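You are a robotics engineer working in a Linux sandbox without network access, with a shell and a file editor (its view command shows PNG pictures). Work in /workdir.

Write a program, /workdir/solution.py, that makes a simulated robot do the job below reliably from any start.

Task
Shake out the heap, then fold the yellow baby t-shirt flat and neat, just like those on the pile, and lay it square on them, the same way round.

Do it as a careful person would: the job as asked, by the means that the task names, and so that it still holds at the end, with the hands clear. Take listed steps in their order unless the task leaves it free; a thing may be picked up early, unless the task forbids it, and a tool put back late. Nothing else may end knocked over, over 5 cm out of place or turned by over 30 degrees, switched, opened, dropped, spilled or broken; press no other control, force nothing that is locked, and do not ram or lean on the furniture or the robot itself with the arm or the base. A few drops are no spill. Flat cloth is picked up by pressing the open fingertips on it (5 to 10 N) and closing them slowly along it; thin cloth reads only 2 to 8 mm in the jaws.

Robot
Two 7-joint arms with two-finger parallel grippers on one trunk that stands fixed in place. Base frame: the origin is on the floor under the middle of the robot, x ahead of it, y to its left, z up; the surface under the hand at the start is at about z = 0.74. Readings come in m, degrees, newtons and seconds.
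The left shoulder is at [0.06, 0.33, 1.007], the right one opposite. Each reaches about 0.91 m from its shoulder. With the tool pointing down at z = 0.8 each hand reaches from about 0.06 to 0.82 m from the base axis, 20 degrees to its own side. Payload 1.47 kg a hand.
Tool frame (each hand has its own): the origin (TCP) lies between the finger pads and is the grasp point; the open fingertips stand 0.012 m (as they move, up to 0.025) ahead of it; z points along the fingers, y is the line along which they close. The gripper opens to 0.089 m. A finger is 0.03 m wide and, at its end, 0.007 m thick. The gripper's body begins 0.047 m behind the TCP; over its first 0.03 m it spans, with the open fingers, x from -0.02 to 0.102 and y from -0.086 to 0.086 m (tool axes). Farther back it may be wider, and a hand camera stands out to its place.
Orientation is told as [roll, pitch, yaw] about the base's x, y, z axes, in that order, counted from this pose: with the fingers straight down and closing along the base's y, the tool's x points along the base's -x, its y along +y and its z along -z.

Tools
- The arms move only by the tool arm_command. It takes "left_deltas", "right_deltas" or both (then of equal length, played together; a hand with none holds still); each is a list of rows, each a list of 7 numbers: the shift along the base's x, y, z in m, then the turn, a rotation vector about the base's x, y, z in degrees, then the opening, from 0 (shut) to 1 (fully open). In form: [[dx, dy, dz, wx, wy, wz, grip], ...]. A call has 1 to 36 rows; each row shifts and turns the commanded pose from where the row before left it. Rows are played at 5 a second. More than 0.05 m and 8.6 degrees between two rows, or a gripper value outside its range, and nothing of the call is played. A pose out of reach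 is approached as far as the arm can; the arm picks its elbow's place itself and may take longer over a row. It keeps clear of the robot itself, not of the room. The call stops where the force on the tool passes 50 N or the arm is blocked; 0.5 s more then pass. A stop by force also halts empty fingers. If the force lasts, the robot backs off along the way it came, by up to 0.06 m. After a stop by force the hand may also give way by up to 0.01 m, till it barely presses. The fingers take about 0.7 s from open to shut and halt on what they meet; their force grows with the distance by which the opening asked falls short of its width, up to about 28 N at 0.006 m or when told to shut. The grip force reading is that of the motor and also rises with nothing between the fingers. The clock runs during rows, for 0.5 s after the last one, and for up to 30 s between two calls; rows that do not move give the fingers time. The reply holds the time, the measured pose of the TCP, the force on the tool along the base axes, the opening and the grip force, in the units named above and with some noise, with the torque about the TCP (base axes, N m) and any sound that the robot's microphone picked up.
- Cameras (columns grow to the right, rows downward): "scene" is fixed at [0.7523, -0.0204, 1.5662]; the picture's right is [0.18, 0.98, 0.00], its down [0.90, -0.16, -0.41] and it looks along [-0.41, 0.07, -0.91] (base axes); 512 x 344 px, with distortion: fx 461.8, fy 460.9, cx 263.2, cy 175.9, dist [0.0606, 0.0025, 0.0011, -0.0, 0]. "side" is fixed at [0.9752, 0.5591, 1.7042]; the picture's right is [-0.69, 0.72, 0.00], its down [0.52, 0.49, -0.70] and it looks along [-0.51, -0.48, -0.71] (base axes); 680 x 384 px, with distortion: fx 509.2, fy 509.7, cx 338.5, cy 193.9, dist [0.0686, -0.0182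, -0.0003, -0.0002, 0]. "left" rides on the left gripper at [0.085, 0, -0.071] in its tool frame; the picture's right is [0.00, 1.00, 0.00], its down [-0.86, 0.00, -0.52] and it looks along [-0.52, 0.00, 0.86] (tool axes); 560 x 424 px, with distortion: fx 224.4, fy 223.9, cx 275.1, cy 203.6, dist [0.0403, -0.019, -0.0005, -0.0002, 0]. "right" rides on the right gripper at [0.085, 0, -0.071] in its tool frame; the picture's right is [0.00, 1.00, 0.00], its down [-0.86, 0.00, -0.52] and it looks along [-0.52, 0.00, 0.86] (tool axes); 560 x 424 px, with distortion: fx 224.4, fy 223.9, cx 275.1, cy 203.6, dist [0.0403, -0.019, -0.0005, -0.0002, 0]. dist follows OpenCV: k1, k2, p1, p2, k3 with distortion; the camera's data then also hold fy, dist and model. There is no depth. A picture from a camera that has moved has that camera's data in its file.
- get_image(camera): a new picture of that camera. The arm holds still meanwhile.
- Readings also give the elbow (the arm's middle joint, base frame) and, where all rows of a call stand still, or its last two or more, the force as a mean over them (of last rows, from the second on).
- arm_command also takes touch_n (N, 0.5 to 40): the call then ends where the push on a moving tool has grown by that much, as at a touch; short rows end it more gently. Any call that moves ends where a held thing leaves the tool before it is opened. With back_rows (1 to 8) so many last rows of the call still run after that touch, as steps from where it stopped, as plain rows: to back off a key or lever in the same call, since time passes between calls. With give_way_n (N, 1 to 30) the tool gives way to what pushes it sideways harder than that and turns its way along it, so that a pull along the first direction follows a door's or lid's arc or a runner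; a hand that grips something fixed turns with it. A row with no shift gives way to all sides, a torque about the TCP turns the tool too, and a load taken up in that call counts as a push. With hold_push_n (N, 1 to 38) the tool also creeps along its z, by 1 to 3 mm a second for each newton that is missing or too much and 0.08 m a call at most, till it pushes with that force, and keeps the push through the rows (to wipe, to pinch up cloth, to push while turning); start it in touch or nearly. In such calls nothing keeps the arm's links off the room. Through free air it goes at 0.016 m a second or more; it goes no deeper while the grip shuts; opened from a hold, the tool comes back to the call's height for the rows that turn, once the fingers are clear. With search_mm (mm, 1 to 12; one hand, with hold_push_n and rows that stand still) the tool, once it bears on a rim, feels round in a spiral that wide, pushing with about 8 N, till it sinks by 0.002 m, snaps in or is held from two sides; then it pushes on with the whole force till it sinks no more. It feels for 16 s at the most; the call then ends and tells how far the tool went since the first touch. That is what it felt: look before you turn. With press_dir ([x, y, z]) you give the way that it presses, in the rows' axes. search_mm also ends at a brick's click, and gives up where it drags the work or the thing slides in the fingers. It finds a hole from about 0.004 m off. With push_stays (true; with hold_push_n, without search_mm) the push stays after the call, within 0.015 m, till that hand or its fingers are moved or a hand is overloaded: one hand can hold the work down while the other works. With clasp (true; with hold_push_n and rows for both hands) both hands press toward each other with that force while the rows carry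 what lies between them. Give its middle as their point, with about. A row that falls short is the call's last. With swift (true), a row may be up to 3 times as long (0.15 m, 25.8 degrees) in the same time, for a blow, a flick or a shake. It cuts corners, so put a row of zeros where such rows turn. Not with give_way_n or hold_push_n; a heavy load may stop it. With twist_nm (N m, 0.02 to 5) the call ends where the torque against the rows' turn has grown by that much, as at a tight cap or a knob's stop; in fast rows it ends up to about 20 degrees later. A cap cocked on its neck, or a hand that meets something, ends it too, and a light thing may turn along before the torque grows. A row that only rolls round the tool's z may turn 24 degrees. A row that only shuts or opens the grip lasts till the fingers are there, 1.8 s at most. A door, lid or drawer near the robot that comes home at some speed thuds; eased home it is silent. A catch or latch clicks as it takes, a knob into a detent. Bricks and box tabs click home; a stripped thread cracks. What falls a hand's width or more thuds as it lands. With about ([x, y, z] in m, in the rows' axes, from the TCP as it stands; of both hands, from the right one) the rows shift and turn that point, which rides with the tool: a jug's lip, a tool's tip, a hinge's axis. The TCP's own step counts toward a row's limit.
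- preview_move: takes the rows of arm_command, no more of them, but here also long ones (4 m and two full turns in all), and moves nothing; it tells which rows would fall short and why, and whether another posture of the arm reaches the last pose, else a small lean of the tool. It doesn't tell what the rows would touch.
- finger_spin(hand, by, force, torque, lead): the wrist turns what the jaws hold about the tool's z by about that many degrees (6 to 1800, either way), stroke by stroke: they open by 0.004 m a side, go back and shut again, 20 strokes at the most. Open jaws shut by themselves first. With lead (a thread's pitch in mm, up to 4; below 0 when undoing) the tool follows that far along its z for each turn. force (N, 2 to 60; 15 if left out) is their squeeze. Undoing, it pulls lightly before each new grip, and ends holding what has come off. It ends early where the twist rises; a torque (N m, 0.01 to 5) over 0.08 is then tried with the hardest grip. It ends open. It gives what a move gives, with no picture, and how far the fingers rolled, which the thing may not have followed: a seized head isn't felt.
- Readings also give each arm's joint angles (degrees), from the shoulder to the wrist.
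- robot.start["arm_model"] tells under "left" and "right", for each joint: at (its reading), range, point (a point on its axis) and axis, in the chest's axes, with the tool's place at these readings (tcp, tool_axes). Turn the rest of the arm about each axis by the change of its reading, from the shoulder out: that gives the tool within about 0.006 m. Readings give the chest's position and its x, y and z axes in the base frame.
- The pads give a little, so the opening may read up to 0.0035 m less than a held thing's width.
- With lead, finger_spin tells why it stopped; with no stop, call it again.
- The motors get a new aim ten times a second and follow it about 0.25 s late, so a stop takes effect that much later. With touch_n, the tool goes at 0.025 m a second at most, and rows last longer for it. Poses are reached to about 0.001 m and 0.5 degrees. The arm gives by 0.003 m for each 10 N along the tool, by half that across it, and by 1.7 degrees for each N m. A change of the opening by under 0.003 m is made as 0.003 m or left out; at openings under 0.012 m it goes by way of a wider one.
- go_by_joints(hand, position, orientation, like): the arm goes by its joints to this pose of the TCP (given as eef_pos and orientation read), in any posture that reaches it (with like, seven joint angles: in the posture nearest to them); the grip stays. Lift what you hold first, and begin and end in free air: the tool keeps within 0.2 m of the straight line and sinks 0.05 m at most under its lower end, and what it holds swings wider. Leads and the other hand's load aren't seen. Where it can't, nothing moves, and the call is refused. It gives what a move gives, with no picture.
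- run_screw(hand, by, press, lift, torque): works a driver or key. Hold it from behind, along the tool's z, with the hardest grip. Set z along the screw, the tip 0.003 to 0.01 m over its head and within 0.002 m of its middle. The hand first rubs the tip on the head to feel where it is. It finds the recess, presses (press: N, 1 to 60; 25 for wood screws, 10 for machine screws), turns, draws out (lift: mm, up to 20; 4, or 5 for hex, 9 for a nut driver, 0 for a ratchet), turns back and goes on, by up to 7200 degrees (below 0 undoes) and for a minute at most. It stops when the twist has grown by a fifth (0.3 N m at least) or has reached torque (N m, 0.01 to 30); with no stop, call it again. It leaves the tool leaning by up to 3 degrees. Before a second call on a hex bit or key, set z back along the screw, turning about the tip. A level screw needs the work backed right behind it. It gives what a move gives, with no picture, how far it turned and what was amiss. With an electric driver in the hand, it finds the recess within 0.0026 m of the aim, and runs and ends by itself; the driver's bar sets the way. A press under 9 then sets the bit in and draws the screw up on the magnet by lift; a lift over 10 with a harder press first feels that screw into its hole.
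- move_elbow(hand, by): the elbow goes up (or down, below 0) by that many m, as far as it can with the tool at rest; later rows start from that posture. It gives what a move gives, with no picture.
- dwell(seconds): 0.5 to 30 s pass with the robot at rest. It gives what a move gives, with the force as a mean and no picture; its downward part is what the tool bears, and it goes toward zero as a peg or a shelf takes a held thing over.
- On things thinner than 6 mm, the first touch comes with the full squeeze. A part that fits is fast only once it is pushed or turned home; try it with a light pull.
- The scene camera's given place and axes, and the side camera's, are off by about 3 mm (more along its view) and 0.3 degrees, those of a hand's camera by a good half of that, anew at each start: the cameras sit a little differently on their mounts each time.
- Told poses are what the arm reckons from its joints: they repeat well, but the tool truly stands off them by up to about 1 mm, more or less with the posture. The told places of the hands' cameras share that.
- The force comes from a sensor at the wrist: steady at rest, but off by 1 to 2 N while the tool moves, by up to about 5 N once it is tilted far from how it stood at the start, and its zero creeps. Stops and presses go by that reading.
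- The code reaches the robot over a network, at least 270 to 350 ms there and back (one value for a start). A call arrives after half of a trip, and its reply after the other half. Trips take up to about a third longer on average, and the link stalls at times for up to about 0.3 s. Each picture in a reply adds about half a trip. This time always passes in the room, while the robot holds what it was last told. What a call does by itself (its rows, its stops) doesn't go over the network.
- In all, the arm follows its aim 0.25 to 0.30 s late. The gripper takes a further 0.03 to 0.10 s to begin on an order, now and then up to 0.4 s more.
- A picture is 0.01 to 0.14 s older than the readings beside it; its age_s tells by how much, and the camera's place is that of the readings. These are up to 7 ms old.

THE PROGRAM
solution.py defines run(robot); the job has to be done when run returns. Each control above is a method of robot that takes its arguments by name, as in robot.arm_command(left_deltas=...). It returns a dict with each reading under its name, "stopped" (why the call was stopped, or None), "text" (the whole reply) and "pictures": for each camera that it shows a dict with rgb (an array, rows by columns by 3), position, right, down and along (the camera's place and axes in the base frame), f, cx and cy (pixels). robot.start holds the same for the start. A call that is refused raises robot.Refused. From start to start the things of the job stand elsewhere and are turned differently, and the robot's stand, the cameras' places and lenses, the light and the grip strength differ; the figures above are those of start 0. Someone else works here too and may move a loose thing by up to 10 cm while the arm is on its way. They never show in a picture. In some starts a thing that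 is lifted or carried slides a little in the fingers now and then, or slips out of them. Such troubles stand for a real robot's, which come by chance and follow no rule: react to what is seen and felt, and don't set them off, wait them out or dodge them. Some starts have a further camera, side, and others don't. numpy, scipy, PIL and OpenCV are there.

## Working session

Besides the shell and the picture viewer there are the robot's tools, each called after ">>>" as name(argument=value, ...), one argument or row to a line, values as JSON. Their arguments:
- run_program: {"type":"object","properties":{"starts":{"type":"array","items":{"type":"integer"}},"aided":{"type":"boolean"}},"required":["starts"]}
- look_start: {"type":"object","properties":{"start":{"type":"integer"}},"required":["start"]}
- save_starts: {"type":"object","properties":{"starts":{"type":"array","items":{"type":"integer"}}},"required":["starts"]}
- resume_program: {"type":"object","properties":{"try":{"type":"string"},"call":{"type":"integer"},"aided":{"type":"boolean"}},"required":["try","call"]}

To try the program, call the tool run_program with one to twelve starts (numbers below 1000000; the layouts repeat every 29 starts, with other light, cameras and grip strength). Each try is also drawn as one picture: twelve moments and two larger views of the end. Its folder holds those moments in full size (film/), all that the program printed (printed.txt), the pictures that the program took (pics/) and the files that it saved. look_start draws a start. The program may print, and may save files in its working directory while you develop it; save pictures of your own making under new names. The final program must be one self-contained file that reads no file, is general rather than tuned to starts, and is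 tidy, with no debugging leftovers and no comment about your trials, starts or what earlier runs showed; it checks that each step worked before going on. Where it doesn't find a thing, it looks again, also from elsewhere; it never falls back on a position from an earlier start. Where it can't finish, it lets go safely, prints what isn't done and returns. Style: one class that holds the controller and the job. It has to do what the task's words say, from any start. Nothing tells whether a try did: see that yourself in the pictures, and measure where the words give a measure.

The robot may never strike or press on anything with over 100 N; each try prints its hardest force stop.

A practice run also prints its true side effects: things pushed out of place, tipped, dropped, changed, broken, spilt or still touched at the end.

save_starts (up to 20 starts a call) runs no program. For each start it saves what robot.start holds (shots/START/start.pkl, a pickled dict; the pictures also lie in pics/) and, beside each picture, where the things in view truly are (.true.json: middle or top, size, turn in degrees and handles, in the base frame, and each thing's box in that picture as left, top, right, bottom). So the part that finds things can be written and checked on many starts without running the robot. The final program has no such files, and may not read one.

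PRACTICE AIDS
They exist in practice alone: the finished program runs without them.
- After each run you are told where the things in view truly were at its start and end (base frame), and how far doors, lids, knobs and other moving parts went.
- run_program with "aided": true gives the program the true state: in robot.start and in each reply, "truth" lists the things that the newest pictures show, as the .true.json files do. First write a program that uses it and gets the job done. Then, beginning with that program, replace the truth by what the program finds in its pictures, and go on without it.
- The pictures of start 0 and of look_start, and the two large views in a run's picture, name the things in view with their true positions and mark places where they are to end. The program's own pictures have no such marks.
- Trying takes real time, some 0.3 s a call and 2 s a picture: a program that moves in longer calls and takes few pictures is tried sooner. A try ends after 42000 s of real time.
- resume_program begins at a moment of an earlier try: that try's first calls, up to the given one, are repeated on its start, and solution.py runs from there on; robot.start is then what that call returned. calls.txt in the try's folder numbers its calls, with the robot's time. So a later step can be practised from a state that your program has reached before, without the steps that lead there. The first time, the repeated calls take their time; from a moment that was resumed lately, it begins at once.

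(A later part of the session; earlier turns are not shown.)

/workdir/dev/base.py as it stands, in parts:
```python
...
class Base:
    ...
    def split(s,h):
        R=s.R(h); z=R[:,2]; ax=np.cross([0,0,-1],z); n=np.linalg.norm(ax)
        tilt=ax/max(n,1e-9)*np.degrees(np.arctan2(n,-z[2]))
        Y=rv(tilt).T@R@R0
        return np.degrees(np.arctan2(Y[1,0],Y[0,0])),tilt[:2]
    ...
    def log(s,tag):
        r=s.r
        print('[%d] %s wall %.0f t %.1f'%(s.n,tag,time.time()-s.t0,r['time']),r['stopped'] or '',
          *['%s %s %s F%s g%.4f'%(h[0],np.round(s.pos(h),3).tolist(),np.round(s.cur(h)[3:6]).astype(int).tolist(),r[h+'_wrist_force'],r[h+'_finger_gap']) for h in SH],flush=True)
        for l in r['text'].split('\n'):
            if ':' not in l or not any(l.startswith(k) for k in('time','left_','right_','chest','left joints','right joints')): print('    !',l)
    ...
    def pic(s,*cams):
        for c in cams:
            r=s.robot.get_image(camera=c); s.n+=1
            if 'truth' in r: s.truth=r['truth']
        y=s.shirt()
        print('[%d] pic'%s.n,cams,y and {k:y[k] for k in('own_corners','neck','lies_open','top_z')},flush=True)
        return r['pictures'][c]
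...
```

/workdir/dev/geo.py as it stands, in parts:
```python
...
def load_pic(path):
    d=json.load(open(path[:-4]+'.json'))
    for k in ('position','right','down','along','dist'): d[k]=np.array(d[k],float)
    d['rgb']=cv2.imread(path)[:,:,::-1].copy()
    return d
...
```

View /workdir/viz/a.jpg

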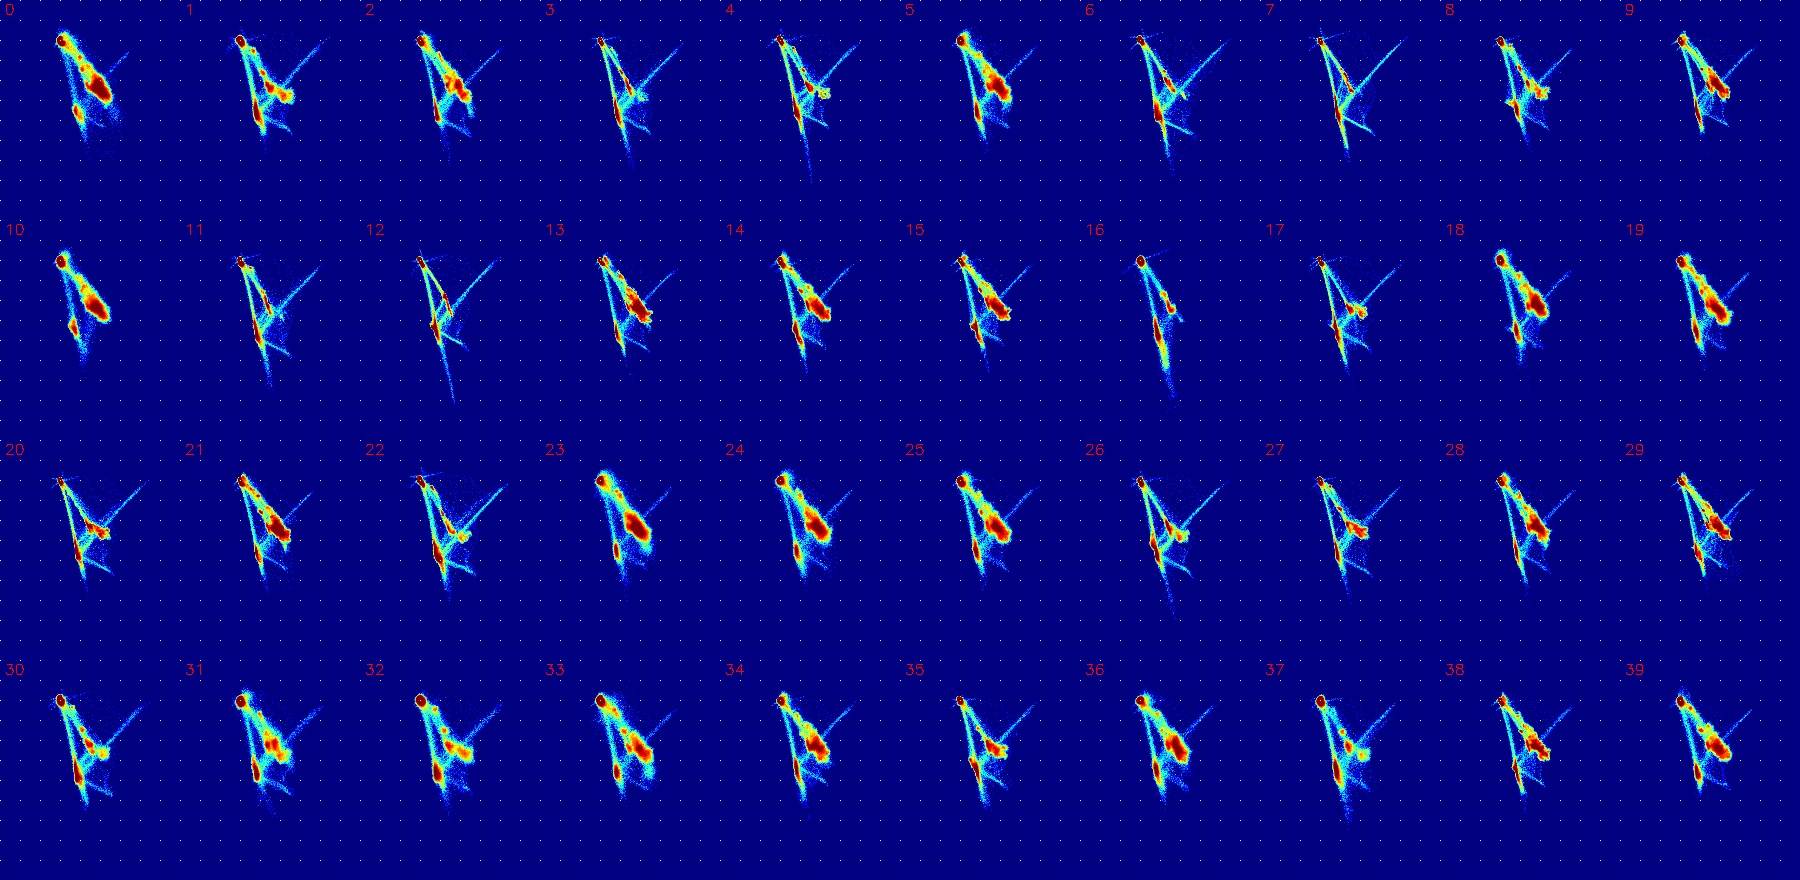

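```bash
cd /workdir; cat > dev/core.py <<'E'
"""Shake out a t-shirt, fold it like those on the pile and lay it on them."""
import cv2
import numpy as np
from scipy import ndimage, optimize
from scipy.spatial.transform import Rotation

TABLE_Z = 0.74
CLOTH_Z = 0.744
SHOULDER = {"left": np.array([0.06, 0.33, 1.007]), "right": np.array([0.06, -0.33, 1.007])}
SIDE = {"left": 1, "right": -1}
OTHER = {"left": "right", "right": "left"}
FINGERS_DOWN = np.diag([-1.0, 1.0, -1.0])
CAMERA_AT = np.array([0.085, 0.0, -0.071])
FULL_GAP = 0.089

# Top view of the table: cell [i, j] lies at GRID_ORIGIN + CELL * (i, j).
CELL = 0.002
GRID_ORIGIN = np.array([0.10, -0.75])
GRID = GRID_ORIGIN + CELL * np.stack(np.mgrid[:420, :720], axis=-1)

# One half of the flat shirt: (from the hem towards the neck, from the middle outwards).
HEM = (0.0, 0.125)
ARMPIT = (0.180, 0.129)
CUFF_LOW = (0.165, 0.161)
CUFF_TOP = (0.224, 0.202)
SEAM_TOP = (0.285, 0.107)
COLLAR = (0.320, 0.048)
NAPE = (0.309, 0.0)


class ShirtFolder:
    """Controller and job. A hand's pose is [x, y, z, yaw, tilt about x, tilt about y, grip]."""

    def __init__(self, robot):
        self.robot = robot
        self.state = robot.start
        self.yaw, self.grip, self.holding = {}, {}, set()
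        for hand, side in SIDE.items():
            heading = self.angle(self.position(hand) - SHOULDER[hand])
            self.yaw[hand] = heading + side * (180 + self.state[hand + "_joint angles"][6])
            self.grip[hand] = min(1.0, self.state[hand + "_finger_gap"] / FULL_GAP)
        self.edges = []
        self.board = None
        self.spot = np.array([0.5, 0.0])
        self.ahead = np.array([1.0, 0.0])

    # ---------------------------------------------------------------- geometry

    @staticmethod
    def angle(vector):
        return float(np.degrees(np.arctan2(vector[1], vector[0])))

    @staticmethod
    def heading(degrees):
        return np.array([np.cos(np.radians(degrees)), np.sin(np.radians(degrees))])

    @staticmethod
    def unit(vector):
        return vector / max(np.linalg.norm(vector), 1e-9)

    @staticmethod
    def left_of(vector):
        return np.array([-vector[1], vector[0]])

    @staticmethod
    def axes(yaw, tilt):
        lean = Rotation.from_rotvec([tilt[0], tilt[1], 0], degrees=True)
        return (lean * Rotation.from_euler("z", yaw, degrees=True)).as_matrix() @ FINGERS_DOWN

    def lean(self, direction, degrees):
        """The tilt that swings the fingertips towards a level direction."""
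        return -self.left_of(self.unit(direction[:2])) * degrees

    def stretch_of_arm(self, hand, point, tilt):
        """Distance from shoulder to wrist; the arm is straight at 0.649 m."""
        along = self.axes(0, tilt)[:, 2]
        offset = point - 0.247 * along - SHOULDER[hand]
        depth = offset @ along
        return np.hypot(depth, np.linalg.norm(offset - depth * along) - 0.076)

    def tilt_to_reach(self, hand, point, direction=None, limit=0.62):
        """The least tilt, outwards or along a given line, with which the hand gets to a point."""
        outwards = (point - SHOULDER[hand])[:2]
        direction = outwards if direction is None else direction * np.sign(direction @ outwards)
        tilts = [self.lean(direction, degrees) for degrees in range(0, 72, 2)]
        return min(tilts, key=lambda tilt: max(self.stretch_of_arm(hand, point, tilt), limit))

    def yaw_for(self, hand, point, camera_side, either_way=False):
        """The yaw within the wrist's range that puts the hand's camera on a given side."""
        middle = self.angle(point[:2] - SHOULDER[hand][:2]) + 180 * SIDE[hand]
        yaw = middle + (self.angle(camera_side) - middle) % 360 - 180
        if either_way and abs(yaw - middle) > 155:
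            yaw -= 180 * np.sign(yaw - middle)
        return yaw

    def on_shirt(self, frame, points):
        """Shirt coordinates to table coordinates; a frame is [x, y, heading] of the hem's middle."""
        up = self.heading(frame[2])
        return frame[:2] + np.asarray(points) @ np.array([up, self.left_of(up)])

    # ------------------------------------------------------------------ motion

    def position(self, hand):
        return np.array(self.state[hand + "_eef_pos"])

    def pose(self, hand):
        turn = Rotation.from_euler("xyz", self.state[hand + "_orientation"], degrees=True)
        up = turn.apply([0, 0, 1])
        tilt = self.unit(np.cross([0, 0, 1], up)) * np.degrees(np.arccos(np.clip(up[2], -1, 1)))
        yaw = (Rotation.from_rotvec(-tilt, degrees=True) * turn).as_rotvec(degrees=True)[2]
        yaw += 360 * round((self.yaw[hand] - yaw) / 360)
        return np.array([*self.position(hand), yaw, *tilt[:2], self.grip[hand]])

    def next_pose(self, hand, pose, at=None, by=None, yaw=None, tilt=None, grip=None, rows=1):
        pose = pose.copy()
        if at is not None:
            pose[:3] = at
        if by is not None:
            pose[:3] += by
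        if yaw is not None:
            pose[3] = yaw
        if tilt is not None:
            pose[4:6] = self.tilt_to_reach(hand, pose[:3]) if isinstance(tilt, str) else tilt
        if grip is not None:
            pose[6] = grip
        return pose, rows

    def move(self, ways, step=0.045, **options):
        """Take one or both hands through their waypoints (arguments of next_pose) in step."""
        swift = step > 0.05
        paths = {hand: [self.pose(hand)] for hand in ways}
        for index in range(max(map(len, ways.values()))):
            goals, count = {}, 1
            for hand, way in ways.items():
                last = paths[hand][-1]
                goals[hand], rows = self.next_pose(hand, last, **(way[index] if index < len(way) else {}))
                change = goals[hand] - last
                turn = abs(change[3]) + np.linalg.norm(change[4:6])
                count = max(count, rows, np.linalg.norm(change[:3]) / step, turn / (20 if swift else 8))
            for hand, path in paths.items():
                path.extend(np.linspace(path[-1], goals[hand], int(np.ceil(count - 1e-6)) + 1)[1:])
        if swift:
            options["swift"] = True
        for first in range(0, len(next(iter(paths.values()))) - 1, 36):
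            for hand, path in paths.items():
                part = path[first:first + 37]
                options[hand + "_deltas"] = [self.row(a, b) for a, b in zip(part, part[1:])]
                self.yaw[hand], self.grip[hand] = part[-1][3], part[-1][6]
            self.state = self.robot.arm_command(**options)
            self.check_hold()
            if self.state["stopped"]:
                if "touch_n" in options:
                    return False
                raise RuntimeError("the arm was stopped: " + self.state["stopped"])
        return True

    def row(self, start, end):
        turn = Rotation.from_matrix(self.axes(end[3], end[4:6]) @ self.axes(start[3], start[4:6]).T)
        return np.r_[end[:3] - start[:3], turn.as_rotvec(degrees=True), np.clip(end[6], 0, 1)].tolist()

    def check_hold(self):
        for hand in self.holding:
            if self.state[hand + "_finger_gap"] < 0.0012:
                raise RuntimeError(f"the {hand} hand holds no cloth")

    def parking(self, hand):
        """Waypoints up and out to the hand's own side."""
        here = self.position(hand)
        there = np.array([0.40, self.spot[1] + 0.34 * SIDE[hand], 1.02])
        way = [dict(at=[*here[:2], 0.90])] if here[2] < 0.86 else []
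        return way + [dict(at=there, yaw=225 * SIDE[hand], tilt=(0, 0))]

    def pinch(self, grasps, push=7.0, top=CLOTH_Z):
        """Pinch up cloth. grasps: hand -> (point, side for the camera, gap); jaws close across that side."""
        over, down = {}, {}
        for hand, (point, camera_side, gap) in grasps.items():
            low = np.array([*point, top + 0.027])
            tilt = self.tilt_to_reach(hand, low + [0, 0, 0.03], camera_side, 0.64)
            slant = np.radians(np.linalg.norm(tilt))
            back = -self.axes(0, tilt)[:, 2]
            low = np.array([*point, top + 0.015 * np.sin(slant)]) + 0.027 * back
            yaw = self.yaw_for(hand, low, camera_side, either_way=True)
            over[hand] = [dict(at=low + 0.09 * back, yaw=yaw, tilt=tilt, grip=gap / FULL_GAP)]
            down[hand] = [dict(at=low, rows=3)]
        for hand in SIDE:
            if hand not in grasps and hand not in self.holding:
                over[hand] = self.parking(hand)
        self.move(over, step=0.10)
        self.move(down)
        close = [dict(rows=3), dict(grip=0.2, rows=4), dict(grip=0.0)]
        self.move({hand: close for hand in grasps}, hold_push_n=push)
        self.holding |= set(grasps)
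        self.check_hold()

    def release(self, hands, gap=0.04, away=None):
        """Open the jaws and draw the fingers up out of the cloth."""
        self.holding -= set(hands)
        self.move({hand: [dict(grip=gap / FULL_GAP, rows=2),
                          dict(by=[*(away[hand] if away else (0, 0)), 0.09], rows=3)] for hand in hands})

    # ------------------------------------------------------------------ vision

    @staticmethod
    def pixels(picture, points):
        offset = points - picture["position"]
        depth = np.maximum(offset @ picture["along"], 1e-3)
        x, y = offset @ picture["right"] / depth, offset @ picture["down"] / depth
        k1, k2, p1, p2, k3 = picture.get("dist", np.zeros(5))
        r2 = np.minimum(x * x + y * y, 3.0)
        scale = 1 + r2 * (k1 + r2 * (k2 + r2 * k3))
        u = x * scale + 2 * p1 * x * y + p2 * (r2 + 2 * x * x)
        v = y * scale + p1 * (r2 + 2 * y * y) + 2 * p2 * x * y
        return picture["f"] * u + picture["cx"], picture.get("fy", picture["f"]) * v + picture["cy"]

    def top_view(self, picture, height=CLOTH_Z):
        """Sort what a hand camera shows above its fingertips by colour, on a level plane."""
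        rgb = picture["rgb"][:int(picture["cy"] + 0.11 * picture["f"])]
        logs = np.log(cv2.GaussianBlur(rgb.astype(np.float32), (0, 0), 0.7) + 6)
        colour = np.dstack([logs[..., 0] - logs[..., 1], logs[..., 1] - logs[..., 2], logs[..., 1]])
        greys = colour[(abs(colour[..., 0]) < 0.25) & (abs(colour[..., 1]) < 0.25) & (colour[..., 2] > 4.2)]
        if len(greys) < 500:
            raise RuntimeError("the table is not in the picture")
        for radius in (0.12, 0.06, 0.04):
            grey = np.median(greys, axis=0)
            greys = greys[np.linalg.norm((greys - grey)[:, :2], axis=1) < radius]
        u, v = self.pixels(picture, np.dstack([GRID, np.full(GRID.shape[:2], height)]))
        seen = (u > 1) & (u < rgb.shape[1] - 2) & (v > 1) & (v < rgb.shape[0] - 2)
        flat = cv2.remap(colour - grey, u.astype(np.float32), v.astype(np.float32), cv2.INTER_LINEAR)
        red, yellow, light = np.moveaxis(flat, 2, 0)
        cloth = seen & (yellow > 0.19) & (red < 0.38 * yellow) & (light > -1.3)
        cloth = ndimage.binary_opening(cloth, iterations=1)
        cloth = ndimage.binary_fill_holes(ndimage.binary_closing(cloth, iterations=2))
        return dict(seen=seen, cloth=cloth, red=red, yellow=yellow, light=light,
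                    table=seen & (np.hypot(red, yellow) < 0.08) & (light > -0.6),
                    wood=seen & ~cloth & (red > 0.07) & (red > 0.42 * yellow),
                    pink=cloth & (red > 0.16) & (red > 1.1 * yellow))

    def look(self, hand, point, height=0.43, camera_side=None):
        """Bring a hand's camera over a point, the other hand out of the way, and take a picture."""
        camera_side = np.array([1.0, 0.0]) if camera_side is None else camera_side
        yaw, tilt = self.yaw_for(hand, point, camera_side), self.lean(camera_side, 14)
        at = np.array([*point, TABLE_Z + height]) - self.axes(yaw, tilt) @ CAMERA_AT
        ways = {hand: [dict(at=at, yaw=yaw, tilt=tilt, grip=1.0)]}
        if OTHER[hand] not in self.holding:
            ways[OTHER[hand]] = self.parking(OTHER[hand])
        self.move({name: way + [dict(rows=1)] for name, way in ways.items()}, step=0.10)
        return self.robot.get_image(camera=hand)["pictures"][hand]

    @staticmethod
    def blobs(mask, least_area):
        labels, count = ndimage.label(mask)
        areas = np.bincount(labels.ravel())[1:] * CELL ** 2
        return [labels == index + 1 for index in np.argsort(-areas) if areas[index] >= least_area]

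    @staticmethod
    def sample(field, points):
        return ndimage.map_coordinates(field, ((points - GRID_ORIGIN) / CELL).T, order=1, mode="nearest")

    @staticmethod
    def distance_field(mask):
        """Distance from the outline: negative inside, positive outside."""
        outside = ndimage.distance_transform_edt(~mask) - 0.5
        inside = ndimage.distance_transform_edt(mask) - 0.5
        return CELL * np.where(mask, -inside, outside)

    @staticmethod
    def along_line(corners, spacing=0.01):
        corners = np.asarray(corners, float)
        return np.vstack([np.linspace(a, b, max(2, int(np.linalg.norm(b - a) / spacing)), endpoint=False)
                          for a, b in zip(corners, corners[1:])] + [corners[-1:]])

    def nearer_hand(self, point):
        return min(SIDE, key=lambda hand: np.linalg.norm(point - SHOULDER[hand][:2]))

    # ------------------------------------------------------------------ survey

    def find_pile(self, view):
        """The yellow thing that has a rim of wood all round it."""
        for blob in self.blobs(view["cloth"], 0.012):
            rim = ndimage.binary_dilation(blob, iterations=5) & ~blob & view["seen"]
            if view["wood"][rim].mean() > 0.4 and view["pink"][blob].any():
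                return blob
        return None

    def measure_pile(self, near):
        """Look straight down on the pile: its board, middle, heading and size."""
        for _ in range(3):
            picture = self.look(self.nearer_hand(near), near, 0.36)
            view = self.top_view(picture, TABLE_Z + 0.04)
            pile = self.find_pile(view)
            if pile is None:
                return False
            last, near = near, GRID[pile].mean(axis=0)
            if np.linalg.norm(near - last) < 0.035:
                break
        low = self.top_view(picture, TABLE_Z + 0.009)
        stacks = self.blobs(ndimage.binary_opening(low["seen"] & ~low["table"], iterations=3), 0.02)
        if not stacks:
            return False
        stack = max(stacks, key=lambda blob: (blob & pile).sum())
        self.board = cv2.boxPoints(cv2.minAreaRect(GRID[stack].astype(np.float32) * 1000)) / 1000
        inner = ndimage.binary_erosion(pile, iterations=6)
        blue = GRID[inner & (view["yellow"] < 0.15) & (view["red"] < 0.1)]
        pink = GRID[inner & view["pink"]]
        if len(blue) == 0 or len(pink) == 0:
            return False
        rough = self.left_of(np.median(pink, axis=0) - np.median(blue, axis=0))
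        up = max((self.unit(self.board[i] - self.board[i - 1]) for i in range(4)), key=lambda d: d @ rough)
        axes = np.array([up, self.left_of(up)])
        low_ends, high_ends = np.percentile(GRID[pile] @ axes.T, [0.3, 99.7], axis=0)
        self.pile = np.array([*((low_ends + high_ends) / 2 @ axes), self.angle(up)])
        self.pile_size = high_ends - low_ends
        return True

    def find_edges(self, views):
        """The table's straight edges, as (outward normal, offset)."""
        border, normals = [], []
        for view in views:
            tables = self.blobs(ndimage.binary_opening(view["table"], iterations=3), 0.02)
            if not tables:
                continue
            filled = np.zeros(GRID.shape[:2], np.uint8)
            cv2.fillConvexPoly(filled, cv2.convexHull(np.argwhere(tables[0])[:, ::-1].astype(np.int32)), 1)
            line = tables[0] & ~ndimage.binary_erosion(filled, iterations=3)
            line &= ndimage.binary_erosion(view["seen"], iterations=8)
            slope = np.dstack(np.gradient(ndimage.gaussian_filter(filled.astype(float), 4)))[line]
            border.append(GRID[line])
            normals.append(-slope / np.linalg.norm(slope, axis=1, keepdims=True).clip(1e-9))
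        border, normals = np.vstack(border), np.vstack(normals)

        def best_line(degrees):
            normal = self.heading(degrees)
            offsets = np.sort(border[normals @ normal > 0.95] @ normal)
            support = np.searchsorted(offsets, offsets + 0.007) - np.arange(len(offsets))
            return (support.max(), normal, offsets[support.argmax()] + 0.007) if len(offsets) else (0, normal, 0)

        lines = max(([best_line(turn + quarter) for quarter in (0, 90, 180, 270)] for turn in np.arange(-45, 45, 0.5)),
                    key=lambda four: sum(line[0] for line in four))
        self.ahead = lines[0][1]
        self.edges = [(normal, offset) for support, normal, offset in lines if support * CELL / 3 > 0.12]

    def room(self, points):
        """How far points lie from the table's edges, and from the board."""
        edge = np.min([offset - points @ normal for normal, offset in self.edges] + [np.ones(points.shape[:-1])], axis=0)
        middle = self.board.mean(axis=0)
        sides = [(self.board[i] + self.board[i - 1]) / 2 - middle for i in range(2)]
        beyond = np.stack([abs((points - middle) @ self.unit(side)) - np.linalg.norm(side) for side in sides], -1)
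        return edge, np.linalg.norm(beyond.clip(0), axis=-1) + beyond.max(axis=-1).clip(None, 0)

    def choose_spot(self):
        """The middle of the place where the shirt has most room within reach of both hands."""
        half = np.array([HEM, CUFF_LOW, CUFF_TOP, SEAM_TOP, COLLAR]) - [0.16, 0]
        outline = np.vstack([half * [a, b] for a in (1, -1) for b in (1, -1)])
        spots = GRID[100:280:3, 250:550:3].reshape(-1, 2)
        edge, board = self.room(spots[:, None] + outline @ np.array([self.ahead, self.left_of(self.ahead)]))
        cost = ((0.035 - edge.min(axis=1)).clip(0) ** 2 + (0.035 - board.min(axis=1)).clip(0) ** 2) * 100
        cost += 0.3 * np.linalg.norm(spots - [0.47, 0.0], axis=1)
        self.spot = spots[cost.argmin()]

    def survey(self):
        views = []
        for point in ([0.50, -0.15], [0.50, -0.35], [0.35, -0.15], [0.50, 0.25]):
            point = np.array(point)
            views.append(self.top_view(self.look(self.nearer_hand(point), point, 0.48)))
            pile = self.find_pile(views[-1])
            if pile is not None and self.measure_pile(GRID[pile].mean(axis=0) * 0.92 + point * 0.08):
                break
        else:
            raise RuntimeError("the pile was not found")
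        point = np.array([0.42, self.pile[1] + 0.4])
        views.append(self.top_view(self.look(self.nearer_hand(point), point, 0.48)))
        self.find_edges(views)
        self.choose_spot()

    def shirt_in(self, view):
        """The largest yellow thing that is not the pile."""
        loose = view["cloth"] & (self.room(GRID)[1] > 0)
        blobs = self.blobs(ndimage.binary_opening(loose, iterations=2), 0.004)
        if not blobs:
            return None
        return loose & ndimage.binary_dilation(blobs[0], iterations=4)

    def find_shirt(self, near=None, height=0.43):
        """Look until the whole shirt is in view; returns its mask and the view."""
        point = self.spot if near is None else near
        elsewhere = [self.spot + shift for shift in ([0, 0.2], [0.15, 0], [-0.1, 0], [0, -0.2])]
        for attempt in range(6):
            view = self.top_view(self.look(self.nearer_hand(point), point, height))
            shirt = self.shirt_in(view)
            if shirt is None:
                point, height = elsewhere[attempt % 4], 0.5
                continue
            if view["seen"][ndimage.binary_dilation(shirt, iterations=4)].all() or attempt >= 2:
                return shirt, view
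            point, height = (GRID[shirt].min(axis=0) + GRID[shirt].max(axis=0)) / 2, min(height + 0.05, 0.52)
        raise RuntimeError("the shirt was not found")

    # --------------------------------------------------------------- unfolding

    def misfit(self, field, frame, corners):
        """Signed distances of a line of the flat shirt from the outline that is seen."""
        return self.sample(field, self.on_shirt(frame, self.along_line(corners)))

    def fit_hem(self, field):
        """The frame in which the shirt's lower part best fits the outline, and the mean misfit."""
        lower = [(0.13, 0.128), HEM, (0.0, -HEM[1]), (0.13, -0.128)]
        line = self.along_line(lower)
        inner = np.array([(u, v) for u in (0.03, 0.08, 0.13) for v in (-0.1, -0.05, 0, 0.05, 0.1)])
        border = GRID[(field > -CELL) & (field < 0)][::2]
        trials = []
        for degrees in range(0, 360, 4):
            turned = [self.on_shirt(np.array([0, 0, degrees]), points) for points in (line, inner)]
            on, within = [self.sample(field, (border[:, None] + points).reshape(-1, 2)).reshape(len(border), -1)
                          for points in turned]
            cost = abs(on).clip(0, 0.025).mean(axis=1) + (within + 0.01).clip(0, 0.025).mean(axis=1)
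            trials.append((cost.min(), *border[cost.argmin()], degrees))
        frame = optimize.least_squares(lambda frame: self.misfit(field, frame, lower), min(trials)[1:],
                                       loss="soft_l1", f_scale=0.003, x_scale=[0.01, 0.01, 3]).x
        return frame, abs(self.misfit(field, frame, lower)).mean()

    def tip(self, shirt, direction):
        """A grasp on the outermost end of the cloth in a direction, and the way that end points."""
        points = GRID[shirt]
        reach = points @ direction
        end = points[reach > reach.max() - 0.003].mean(axis=0)
        distance = np.linalg.norm(points - end, axis=1)
        outwards = self.unit(end - points[distance < 0.05].mean(axis=0))
        return end - 0.02 * outwards, self.unit(outwards + direction)

    def shake(self, strokes=2):
        stroke = [dict(by=[0, 0, -0.09]), {}, dict(by=[0, 0, 0.09]), {}]
        self.move({hand: stroke * strokes for hand in self.holding}, step=0.12)

    def hang_and_trail(self, hand):
        """Shake the cloth out from one hand, then trail it over the table towards that hand's side."""
        side = self.left_of(self.ahead) * SIDE[hand]
        start = self.spot - 0.12 * side
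        here = self.position(hand)
        top = np.array([*self.spot, TABLE_Z + 0.54])
        self.move({hand: [dict(at=[*(here[:2] + self.spot) / 2, TABLE_Z + 0.25], tilt="reach"),
                          dict(at=top, tilt="reach", yaw=self.yaw_for(hand, top, side))],
                   OTHER[hand]: self.parking(OTHER[hand])[-1:]}, step=0.07)
        self.shake()
        self.move({hand: [dict(at=[*start, TABLE_Z + 0.46], tilt="reach"), {},
                          dict(at=[*(start + 0.17 * side), TABLE_Z + 0.27], tilt="reach"),
                          dict(at=[*(start + 0.35 * side), TABLE_Z + 0.15], tilt=(0, 0))]})

    def take_far_end(self, hand):
        """With the free hand, pinch the end of the cloth that trails farthest from the holding one."""
        side = self.left_of(self.ahead) * SIDE[hand]
        view = self.top_view(self.look(hand, self.spot + 0.09 * side, 0.34, side))
        shirt = self.shirt_in(view)
        if shirt is None:
            raise RuntimeError("the trailing cloth was not found")
        point, outwards = self.tip(shirt, side)
        self.pinch({hand: (point, outwards, 0.055)})

    def between_hands(self, middle, height, width, across):
        """A waypoint for each hand that holds the cloth out level between them."""
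        return {hand: dict(at=[*(middle + across * SIDE[hand] * width / 2), TABLE_Z + height], tilt="reach")
                for hand in SIDE}

    def move_both(self, waypoints, **options):
        return self.move({hand: [point[hand] for point in waypoints] for hand in SIDE}, **options)

    def spread(self, drop, end, direction, pull=1.5):
        """Lift the cloth in both hands, stretch and shake it, and draw it out flat to end at a point."""
        across = self.left_of(self.ahead)
        left, right = self.position("left"), self.position("right")
        width = np.linalg.norm(left - right) - 0.02
        middle = (left + right)[:2] / 2
        top = self.between_hands(self.spot - 0.04 * self.ahead, drop + 0.15, width, across)
        for hand in SIDE:
            top[hand]["yaw"] = self.yaw_for(hand, np.array(top[hand]["at"]), across * SIDE[hand])
            top[hand]["yaw"] += 180 * round((self.pose(hand)[3] - top[hand]["yaw"]) / 180)
        first = self.between_hands((middle + self.spot) / 2, 0.17, width, self.unit((left - right)[:2]))
        self.move_both([first, top], step=0.06)
        self.move({hand: [dict(by=[*(across * SIDE[hand] * 0.09), 0])] for hand in SIDE}, touch_n=pull)
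        width = np.linalg.norm(self.position("left") - self.position("right")) - 0.008
        self.shake()
        start = end - direction * (drop + 0.03)
        self.move_both([self.between_hands(start, drop + 0.06, width, across), {hand: {} for hand in SIDE},
                        self.between_hands(start + direction * 0.5 * drop, 0.55 * drop, width, across),
                        self.between_hands(end - direction * 0.04, 0.05, width, across),
                        self.between_hands(end, 0.033, width, across)])
        self.release(SIDE, away={hand: across * SIDE[hand] * 0.015 for hand in SIDE})
        return [end + across * SIDE[hand] * width / 2 for hand in SIDE]

    def pinch_pair(self, first, second):
        """Pinch with both hands, each taking the grasp on its own side."""
        if (first[0] - second[0]) @ self.left_of(self.ahead) < 0:
            first, second = second, first
        self.pinch({"left": first, "right": second})

    def spread_by_ends(self):
        return self.spread(0.25, self.spot - 0.11 * self.ahead, -self.ahead, pull=2.0)

    def shake_out(self, shirt, turn):
        """From any heap, get hold of two far ends of the shirt and spread it by them."""
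        points = GRID[shirt]
        outermost = points[np.linalg.norm(points - points.mean(axis=0), axis=1).argmax()]
        point, outwards = self.tip(shirt, self.heading(self.angle(outermost - points.mean(axis=0)) + turn))
        hand = self.nearer_hand(point)
        self.pinch({hand: (point, outwards, 0.055)})
        self.hang_and_trail(hand)
        self.take_far_end(OTHER[hand])
        self.release([hand], gap=0.07)
        self.hang_and_trail(OTHER[hand])
        self.take_far_end(hand)
        return self.spread_by_ends()

    def take_sleeves(self, shirt, ends):
        """A shirt spread by a sleeve and a hem corner shows its other sleeve opposite that corner."""
        loose, outwards = self.tip(shirt, self.ahead)
        held = max(ends, key=lambda end: np.linalg.norm(end - loose))
        other, other_outwards = self.tip(shirt, self.unit(held - loose))
        self.pinch_pair((loose, outwards, 0.055), (other, other_outwards, 0.055))
        return self.spread_by_ends()

    def spread_by(self, frame, grasp, drop, turn_over):
        """Spread the shirt by a pair of points at its hem or its shoulders, on the same face or the other."""
        across = self.left_of(self.heading(frame[2]))
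        self.pinch_pair(*[(self.on_shirt(frame, (grasp[0], grasp[1] * side)), across * side, 0.05) for side in (1, -1)])
        held = self.on_shirt(frame, (grasp[0], 0)) - self.on_shirt(frame, (0.16, 0))
        direction = self.ahead * np.sign(held @ self.ahead) * (-1 if turn_over else 1)
        self.spread(drop, self.spot + direction * (abs(grasp[0] - 0.16) - 0.005), direction)

    def read_shirt(self, shirt, view):
        """Fit the flat shirt to what is seen and tell which of its parts lie as they should."""
        field = self.distance_field(shirt)
        frame, hem = self.fit_hem(field)
        top = [SEAM_TOP, COLLAR, NAPE]
        neck = np.mean([abs(self.misfit(field, frame, np.array(top) * [1, side])).mean() for side in (1, -1)])
        sleeve = [ARMPIT, CUFF_LOW, CUFF_TOP, SEAM_TOP]
        sleeves = {side: abs(self.misfit(field, frame, np.array(sleeve) * [1, side])).mean() for side in (1, -1)}
        return dict(frame=frame, hem=hem, neck=neck, sleeves=sleeves, field=field,
                    face_up=(view["pink"] & shirt).sum() * CELL ** 2 > 1e-4)

    def lay_flat(self):
        """Work on the shirt until its body lies flat and face down; returns its reading."""
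        ends, stage = None, 0
        for attempt in range(12):
            shirt, view = self.find_shirt()
            seen = self.read_shirt(shirt, view)
            if seen["hem"] < 0.008 and seen["neck"] < 0.010:
                if not seen["face_up"]:
                    return seen
                self.spread_by(seen["frame"], (0.018, 0.11), 0.31, True)
            elif seen["hem"] < 0.008 and stage < 4:
                self.spread_by(seen["frame"], (0.018, 0.11), 0.31, False)
                stage = max(stage + 1, 3)
            elif stage == 1:
                ends, stage = self.take_sleeves(shirt, ends), 2
            else:
                ends, stage = self.shake_out(shirt, 70 * attempt), 1
        raise RuntimeError("the shirt could not be laid flat")
E
cat > dev/hooks.py <<'E'


# ======================= development hooks =======================
import time, pickle, traceback, os, json
class Logged:
    def __init__(s, robot):
        s._r=robot; s.start=robot.start; s.Refused=robot.Refused; s.t0=time.time(); s.n=0; s.f=open('log.txt','a'); s.truth=robot.start.get('truth'); s.job=None
    def say(s,*a): print(*a,file=s.f,flush=True)
    def __getattr__(s,name):
        def call(**kw):
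            r=getattr(s._r,name)(**kw); s.n+=1
            if r.get('truth'): s.truth=r['truth']
            who='/'.join(f.name for f in traceback.extract_stack()[-5:-1] if f.name not in('move','move_both','run','<module>','call'))
            if name=='get_image':
                y=[t for t in (r.get('truth') or []) if t['name'].startswith('yellow')]
                s.say('[%d] pic'%s.n,kw['camera'],*([{k:y[0].get(k) for k in('own_corners','neck','lies_open','top_z')}] if y else []))
            elif 'time' in r:
                s.say('[%d] %s w%.0f t%.1f'%(s.n,who,time.time()-s.t0,r['time']),
                  *['%s %s %s F%s g%.4f'%(h[0].upper(),np.round(r[h+'_eef_pos'],3).tolist(),np.round(r[h+'_orientation']).astype(int).tolist(),r[h+'_wrist_force'],r[h+'_finger_gap']) for h in SIDE])
                for l in r['text'].split('\n'):
                    if not any(l.startswith(k) for k in('time','left_','right_','chest','left joints','right joints')) and 'as much as was asked' not in l: s.say('    !',l)
            return r
        return call
class Dev(ShirtFolder):
    def __init__(s,robot):
        robot=Logged(robot)
        if 'time' not in robot.start: robot.start=robot.dwell(seconds=0.5)
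        super().__init__(robot); s.say=robot.say; s.last=None
    def look(s,*a,**k):
        s.last=super().look(*a,**k); return s.last
    def snap(s,cam='side'):
        if cam in s.robot._r.start.get('pictures',{}) or True:
            try: return s.robot.get_image(camera=cam)['pictures'][cam]
            except Exception as e: s.say('no picture',e)
    def draw(s,tag,lines=(),points=(),mask=None,centre=None,half=0.27,z=CLOTH_Z,pic=None):
        res=0.001; c=s.spot if centre is None else centre; pic=pic or s.last
        n=int(2*half/res); g=np.stack(np.mgrid[:n,:n],-1)*-res+c+half
        u,v=s.pixels(pic,np.dstack([g,np.full((n,n),z)]))
        im=cv2.remap(np.ascontiguousarray(pic['rgb'][:,:,::-1]),u.astype(np.float32),v.astype(np.float32),cv2.INTER_CUBIC)
        px=lambda p:np.round((c+half-np.asarray(p))/res)[...,::-1].astype(np.int32)
        if mask is not None:
            for q in px(GRID[mask&~ndimage.binary_erosion(mask)]): cv2.circle(im,tuple(map(int,q)),0,(0,200,0))
        for l in lines: cv2.polylines(im,[px(l)],False,(255,0,0),1)
        for nrm,off in s.edges: cv2.polylines(im,[px([nrm*off+s.left_of(nrm)*k for k in(-2,2)])],False,(255,255,0),1)
        if s.board is not None: cv2.polylines(im,[px(s.board)],True,(255,255,0),1)
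        for q in points: cv2.circle(im,tuple(map(int,px(q))),4,(0,0,255),1)
        cv2.putText(im,tag,(4,n-8),0,0.5,(0,0,0),1)
        cv2.imwrite('v%03d_%s.jpg'%(s.robot.n,tag.split()[0]),im)
    def outline(s,frame):
        h=np.array([HEM,ARMPIT,CUFF_LOW,CUFF_TOP,SEAM_TOP,COLLAR,NAPE]); return s.on_shirt(frame,np.vstack([h,h[::-1]*[1,-1],h[:1]]))
    def read_shirt(s,shirt,view):
        r=super().read_shirt(shirt,view)
        t='read h%.1f n%.1f s%.1f %.1f up%d'%(r['hem']*1e3,r['neck']*1e3,r['sleeves'][1]*1e3,r['sleeves'][-1]*1e3,r['face_up'])
        s.say('   ',t,r['frame'].round(3)); s.draw(t,[s.outline(r['frame'])],mask=shirt); return r
    def pinch(s,grasps,*a,**k):
        s.say('    pinch',{h:[np.round(x,3).tolist() for x in g] for h,g in grasps.items()})
        s.draw('pinch',[[g[0]+s.left_of(g[1])*g[2]*k/2 for k in(-1,1)] for g in grasps.values()],[g[0] for g in grasps.values()])
        return super().pinch(grasps,*a,**k)
    def survey(s):
        super().survey()
        t=[t for t in (s.robot._r.start.get('truth') or []) if t['name'].startswith('folded')]
        s.say('    survey pile',s.pile.round(3),s.pile_size.round(3),'true',[(x['centre'],x['yaw']+90) for x in t if x['centre'][2]>.77],'spot',s.spot.round(3),'edges',[(round(s.angle(n)),round(o,3)) for n,o in s.edges])
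        s.save()
    def save(s):
        pickle.dump({k:getattr(s,k) for k in('edges','board','spot','ahead','pile','pile_size')},open('survey.pkl','wb'))
E
cat > dev/exp.py <<'E'
def run(robot):
    j=Dev(robot)
    try:
        j.survey()
        seen=j.lay_flat()
        j.spread_by(seen['frame'],(0.268,0.11),0.28,False)
        j.read_shirt(*j.find_shirt())
    except Exception as e:
        j.say(traceback.format_exc()); print('ERR',e)
E
cat > dev/mk.sh <<'E'
cd /workdir; cat dev/core.py dev/hooks.py dev/${1:-exp}.py > solution.py; python3 -m py_compile solution.py && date
E
sh dev/mk.sh
cat > dev/t1.py <<'E'
import sys,time; sys.path.insert(0,'/workdir/dev'); sys.path.insert(0,'/workdir')
from geo import *; from mont import *
from core import *
class R: start=pickle.load(open('/workdir/shots/0/start.pkl','rb'))
j=ShirtFolder(R); print(j.pose('left'),j.pose('right'))
for h in SIDE: print([round(j.yaw_for(h,np.array([.5,0]),j.heading(a))) for a in (0,90,180,-90)])
p=load_pic('/workdir/runs/007_start4/pics/068_right.png')
t=time.time(); v=j.top_view(p); print(time.time()-t)
pile=j.find_pile(v); print(GRID[pile].mean(0))
j.look=lambda *a:load_pic('/workdir/runs/005_start0/pics/002_right.png')
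print(j.measure_pile(np.array([.55,-.28])),j.pile,j.pile_size,j.board)
j.board+=[0,-.05]
j.find_edges([v]); print(j.edges,j.ahead); j.choose_spot(); print(j.spot)
t=time.time(); s=j.shirt_in(v); r=j.read_shirt(s,v); r.pop('field'); print(r,time.time()-t)
E
python3 dev/t1.py
```

```text
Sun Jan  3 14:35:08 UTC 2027
[0.4169    0.201     1.0658    0.        0.        0.        0.9988764] [ 3.79900000e-01 -9.63000000e-02  1.08620000e+00 -1.00000000e-01
 -9.99998477e-02  1.74532837e-04  9.98876404e-01]
[180, 270, 0, 90]
[-180, -90, 0, -270]
0.16738224029541016
[ 0.49119911 -0.35931054]
True [ 0.55098635 -0.27956293  1.78991449] [0.16098404 0.15242571] [[ 0.4440039  -0.17812486]
 [ 0.45023805 -0.37761754]
 [ 0.6793893  -0.37045655]
 [ 0.6731551  -0.1709639 ]]
[] [ 0.70710678 -0.70710678]
[0.468 0.008]
{'frame': array([6.89985972e-01, 1.73928835e-02, 1.82913477e+02]), 'hem': np.float64(0.0014349054317576403), 'neck': np.float64(0.030981667980252932), 'sleeves': {1: np.float64(0.012563878612153882), -1: np.float64(0.014158295147342244)}, 'face_up': np.False_} 0.2389087677001953
```

```bash
cd /workdir; cat >> dev/t1.py <<'E'
im=np.dstack([v['table']*255,v['cloth']*255,v['wood']*255]).astype(np.uint8); im[~v['seen']]=80
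cv2.imwrite('/workdir/viz/a.jpg',im[::-1,::-1])
E
python3 dev/t1.py >/dev/null
```

```text
(no output)
```

View /workdir/viz/a.jpg

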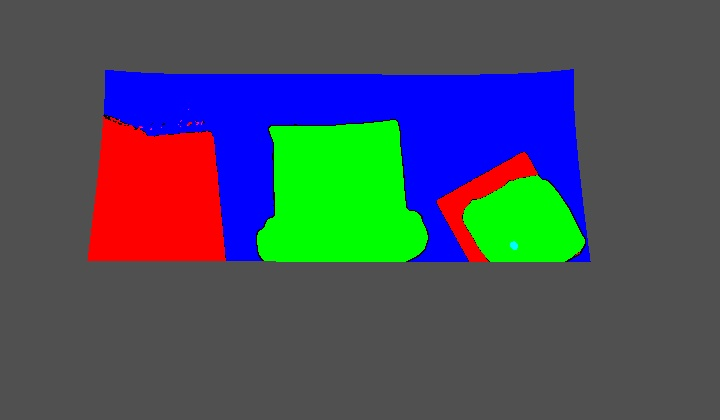

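```bash
cd /workdir; python3 - <<'E'
s=open('dev/core.py').read()
a=s.index("        border, normals = [], []\n"); b=s.index("        lines = max(([best_line")
s=s[:a]+'''        border, normals = [], []
        for view in views:
            top = view["table"] | ndimage.binary_dilation(view["cloth"], iterations=6) | (self.room(GRID)[1] < 0.02)
            top = ndimage.binary_opening(ndimage.binary_closing(top, iterations=2), iterations=4)
            line = top & ~ndimage.binary_erosion(top) & ndimage.binary_erosion(view["seen"], iterations=8)
            slope = np.dstack(np.gradient(ndimage.gaussian_filter(top.astype(float), 3)))[line]
            border.append(GRID[line])
            normals.append(-slope / np.linalg.norm(slope, axis=1, keepdims=True).clip(1e-9))
        border, normals = np.vstack(border), np.vstack(normals)

        def best_line(degrees):
            normal = self.heading(degrees)
            facing = (normals @ normal > 0.95) & ((border - self.pile[:2]) @ normal > 0.08)
            offsets = np.sort(border[facing] @ normal)
            support = np.searchsorted(offsets, offsets + 0.005) - np.arange(len(offsets))
            return (support.max(), normal, offsets[support.argmax()] + 0.003) if len(offsets) else (0, normal, 0)

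'''+s[b:]
s=s.replace("support * CELL / 3 > 0.12","support * CELL > 0.12")
open('dev/core.py','w').write(s)
E
python3 dev/t1.py; sh dev/mk.sh
```

```text
[0.4169    0.201     1.0658    0.        0.        0.        0.9988764] [ 3.79900000e-01 -9.63000000e-02  1.08620000e+00 -1.00000000e-01
 -9.99998477e-02  1.74532837e-04  9.98876404e-01]
[180, 270, 0, 90]
[-180, -90, 0, -270]
0.11877584457397461
[ 0.49119911 -0.35931054]
True [ 0.55098635 -0.27956293  1.78991449] [0.16098404 0.15242571] [[ 0.4440039  -0.17812486]
 [ 0.45023805 -0.37761754]
 [ 0.6793893  -0.37045655]
 [ 0.6731551  -0.1709639 ]]
[(array([-0.08715574,  0.9961947 ]), np.float64(0.20104856539488455))] [0.9961947  0.08715574]
[0.468 0.002]
{'frame': array([6.89985972e-01, 1.73928835e-02, 1.82913477e+02]), 'hem': np.float64(0.0014349054317576403), 'neck': np.float64(0.030981667980252932), 'sleeves': {1: np.float64(0.012563878612153882), -1: np.float64(0.014158295147342244)}, 'face_up': np.False_} 0.3055100440979004
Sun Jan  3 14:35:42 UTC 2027
```

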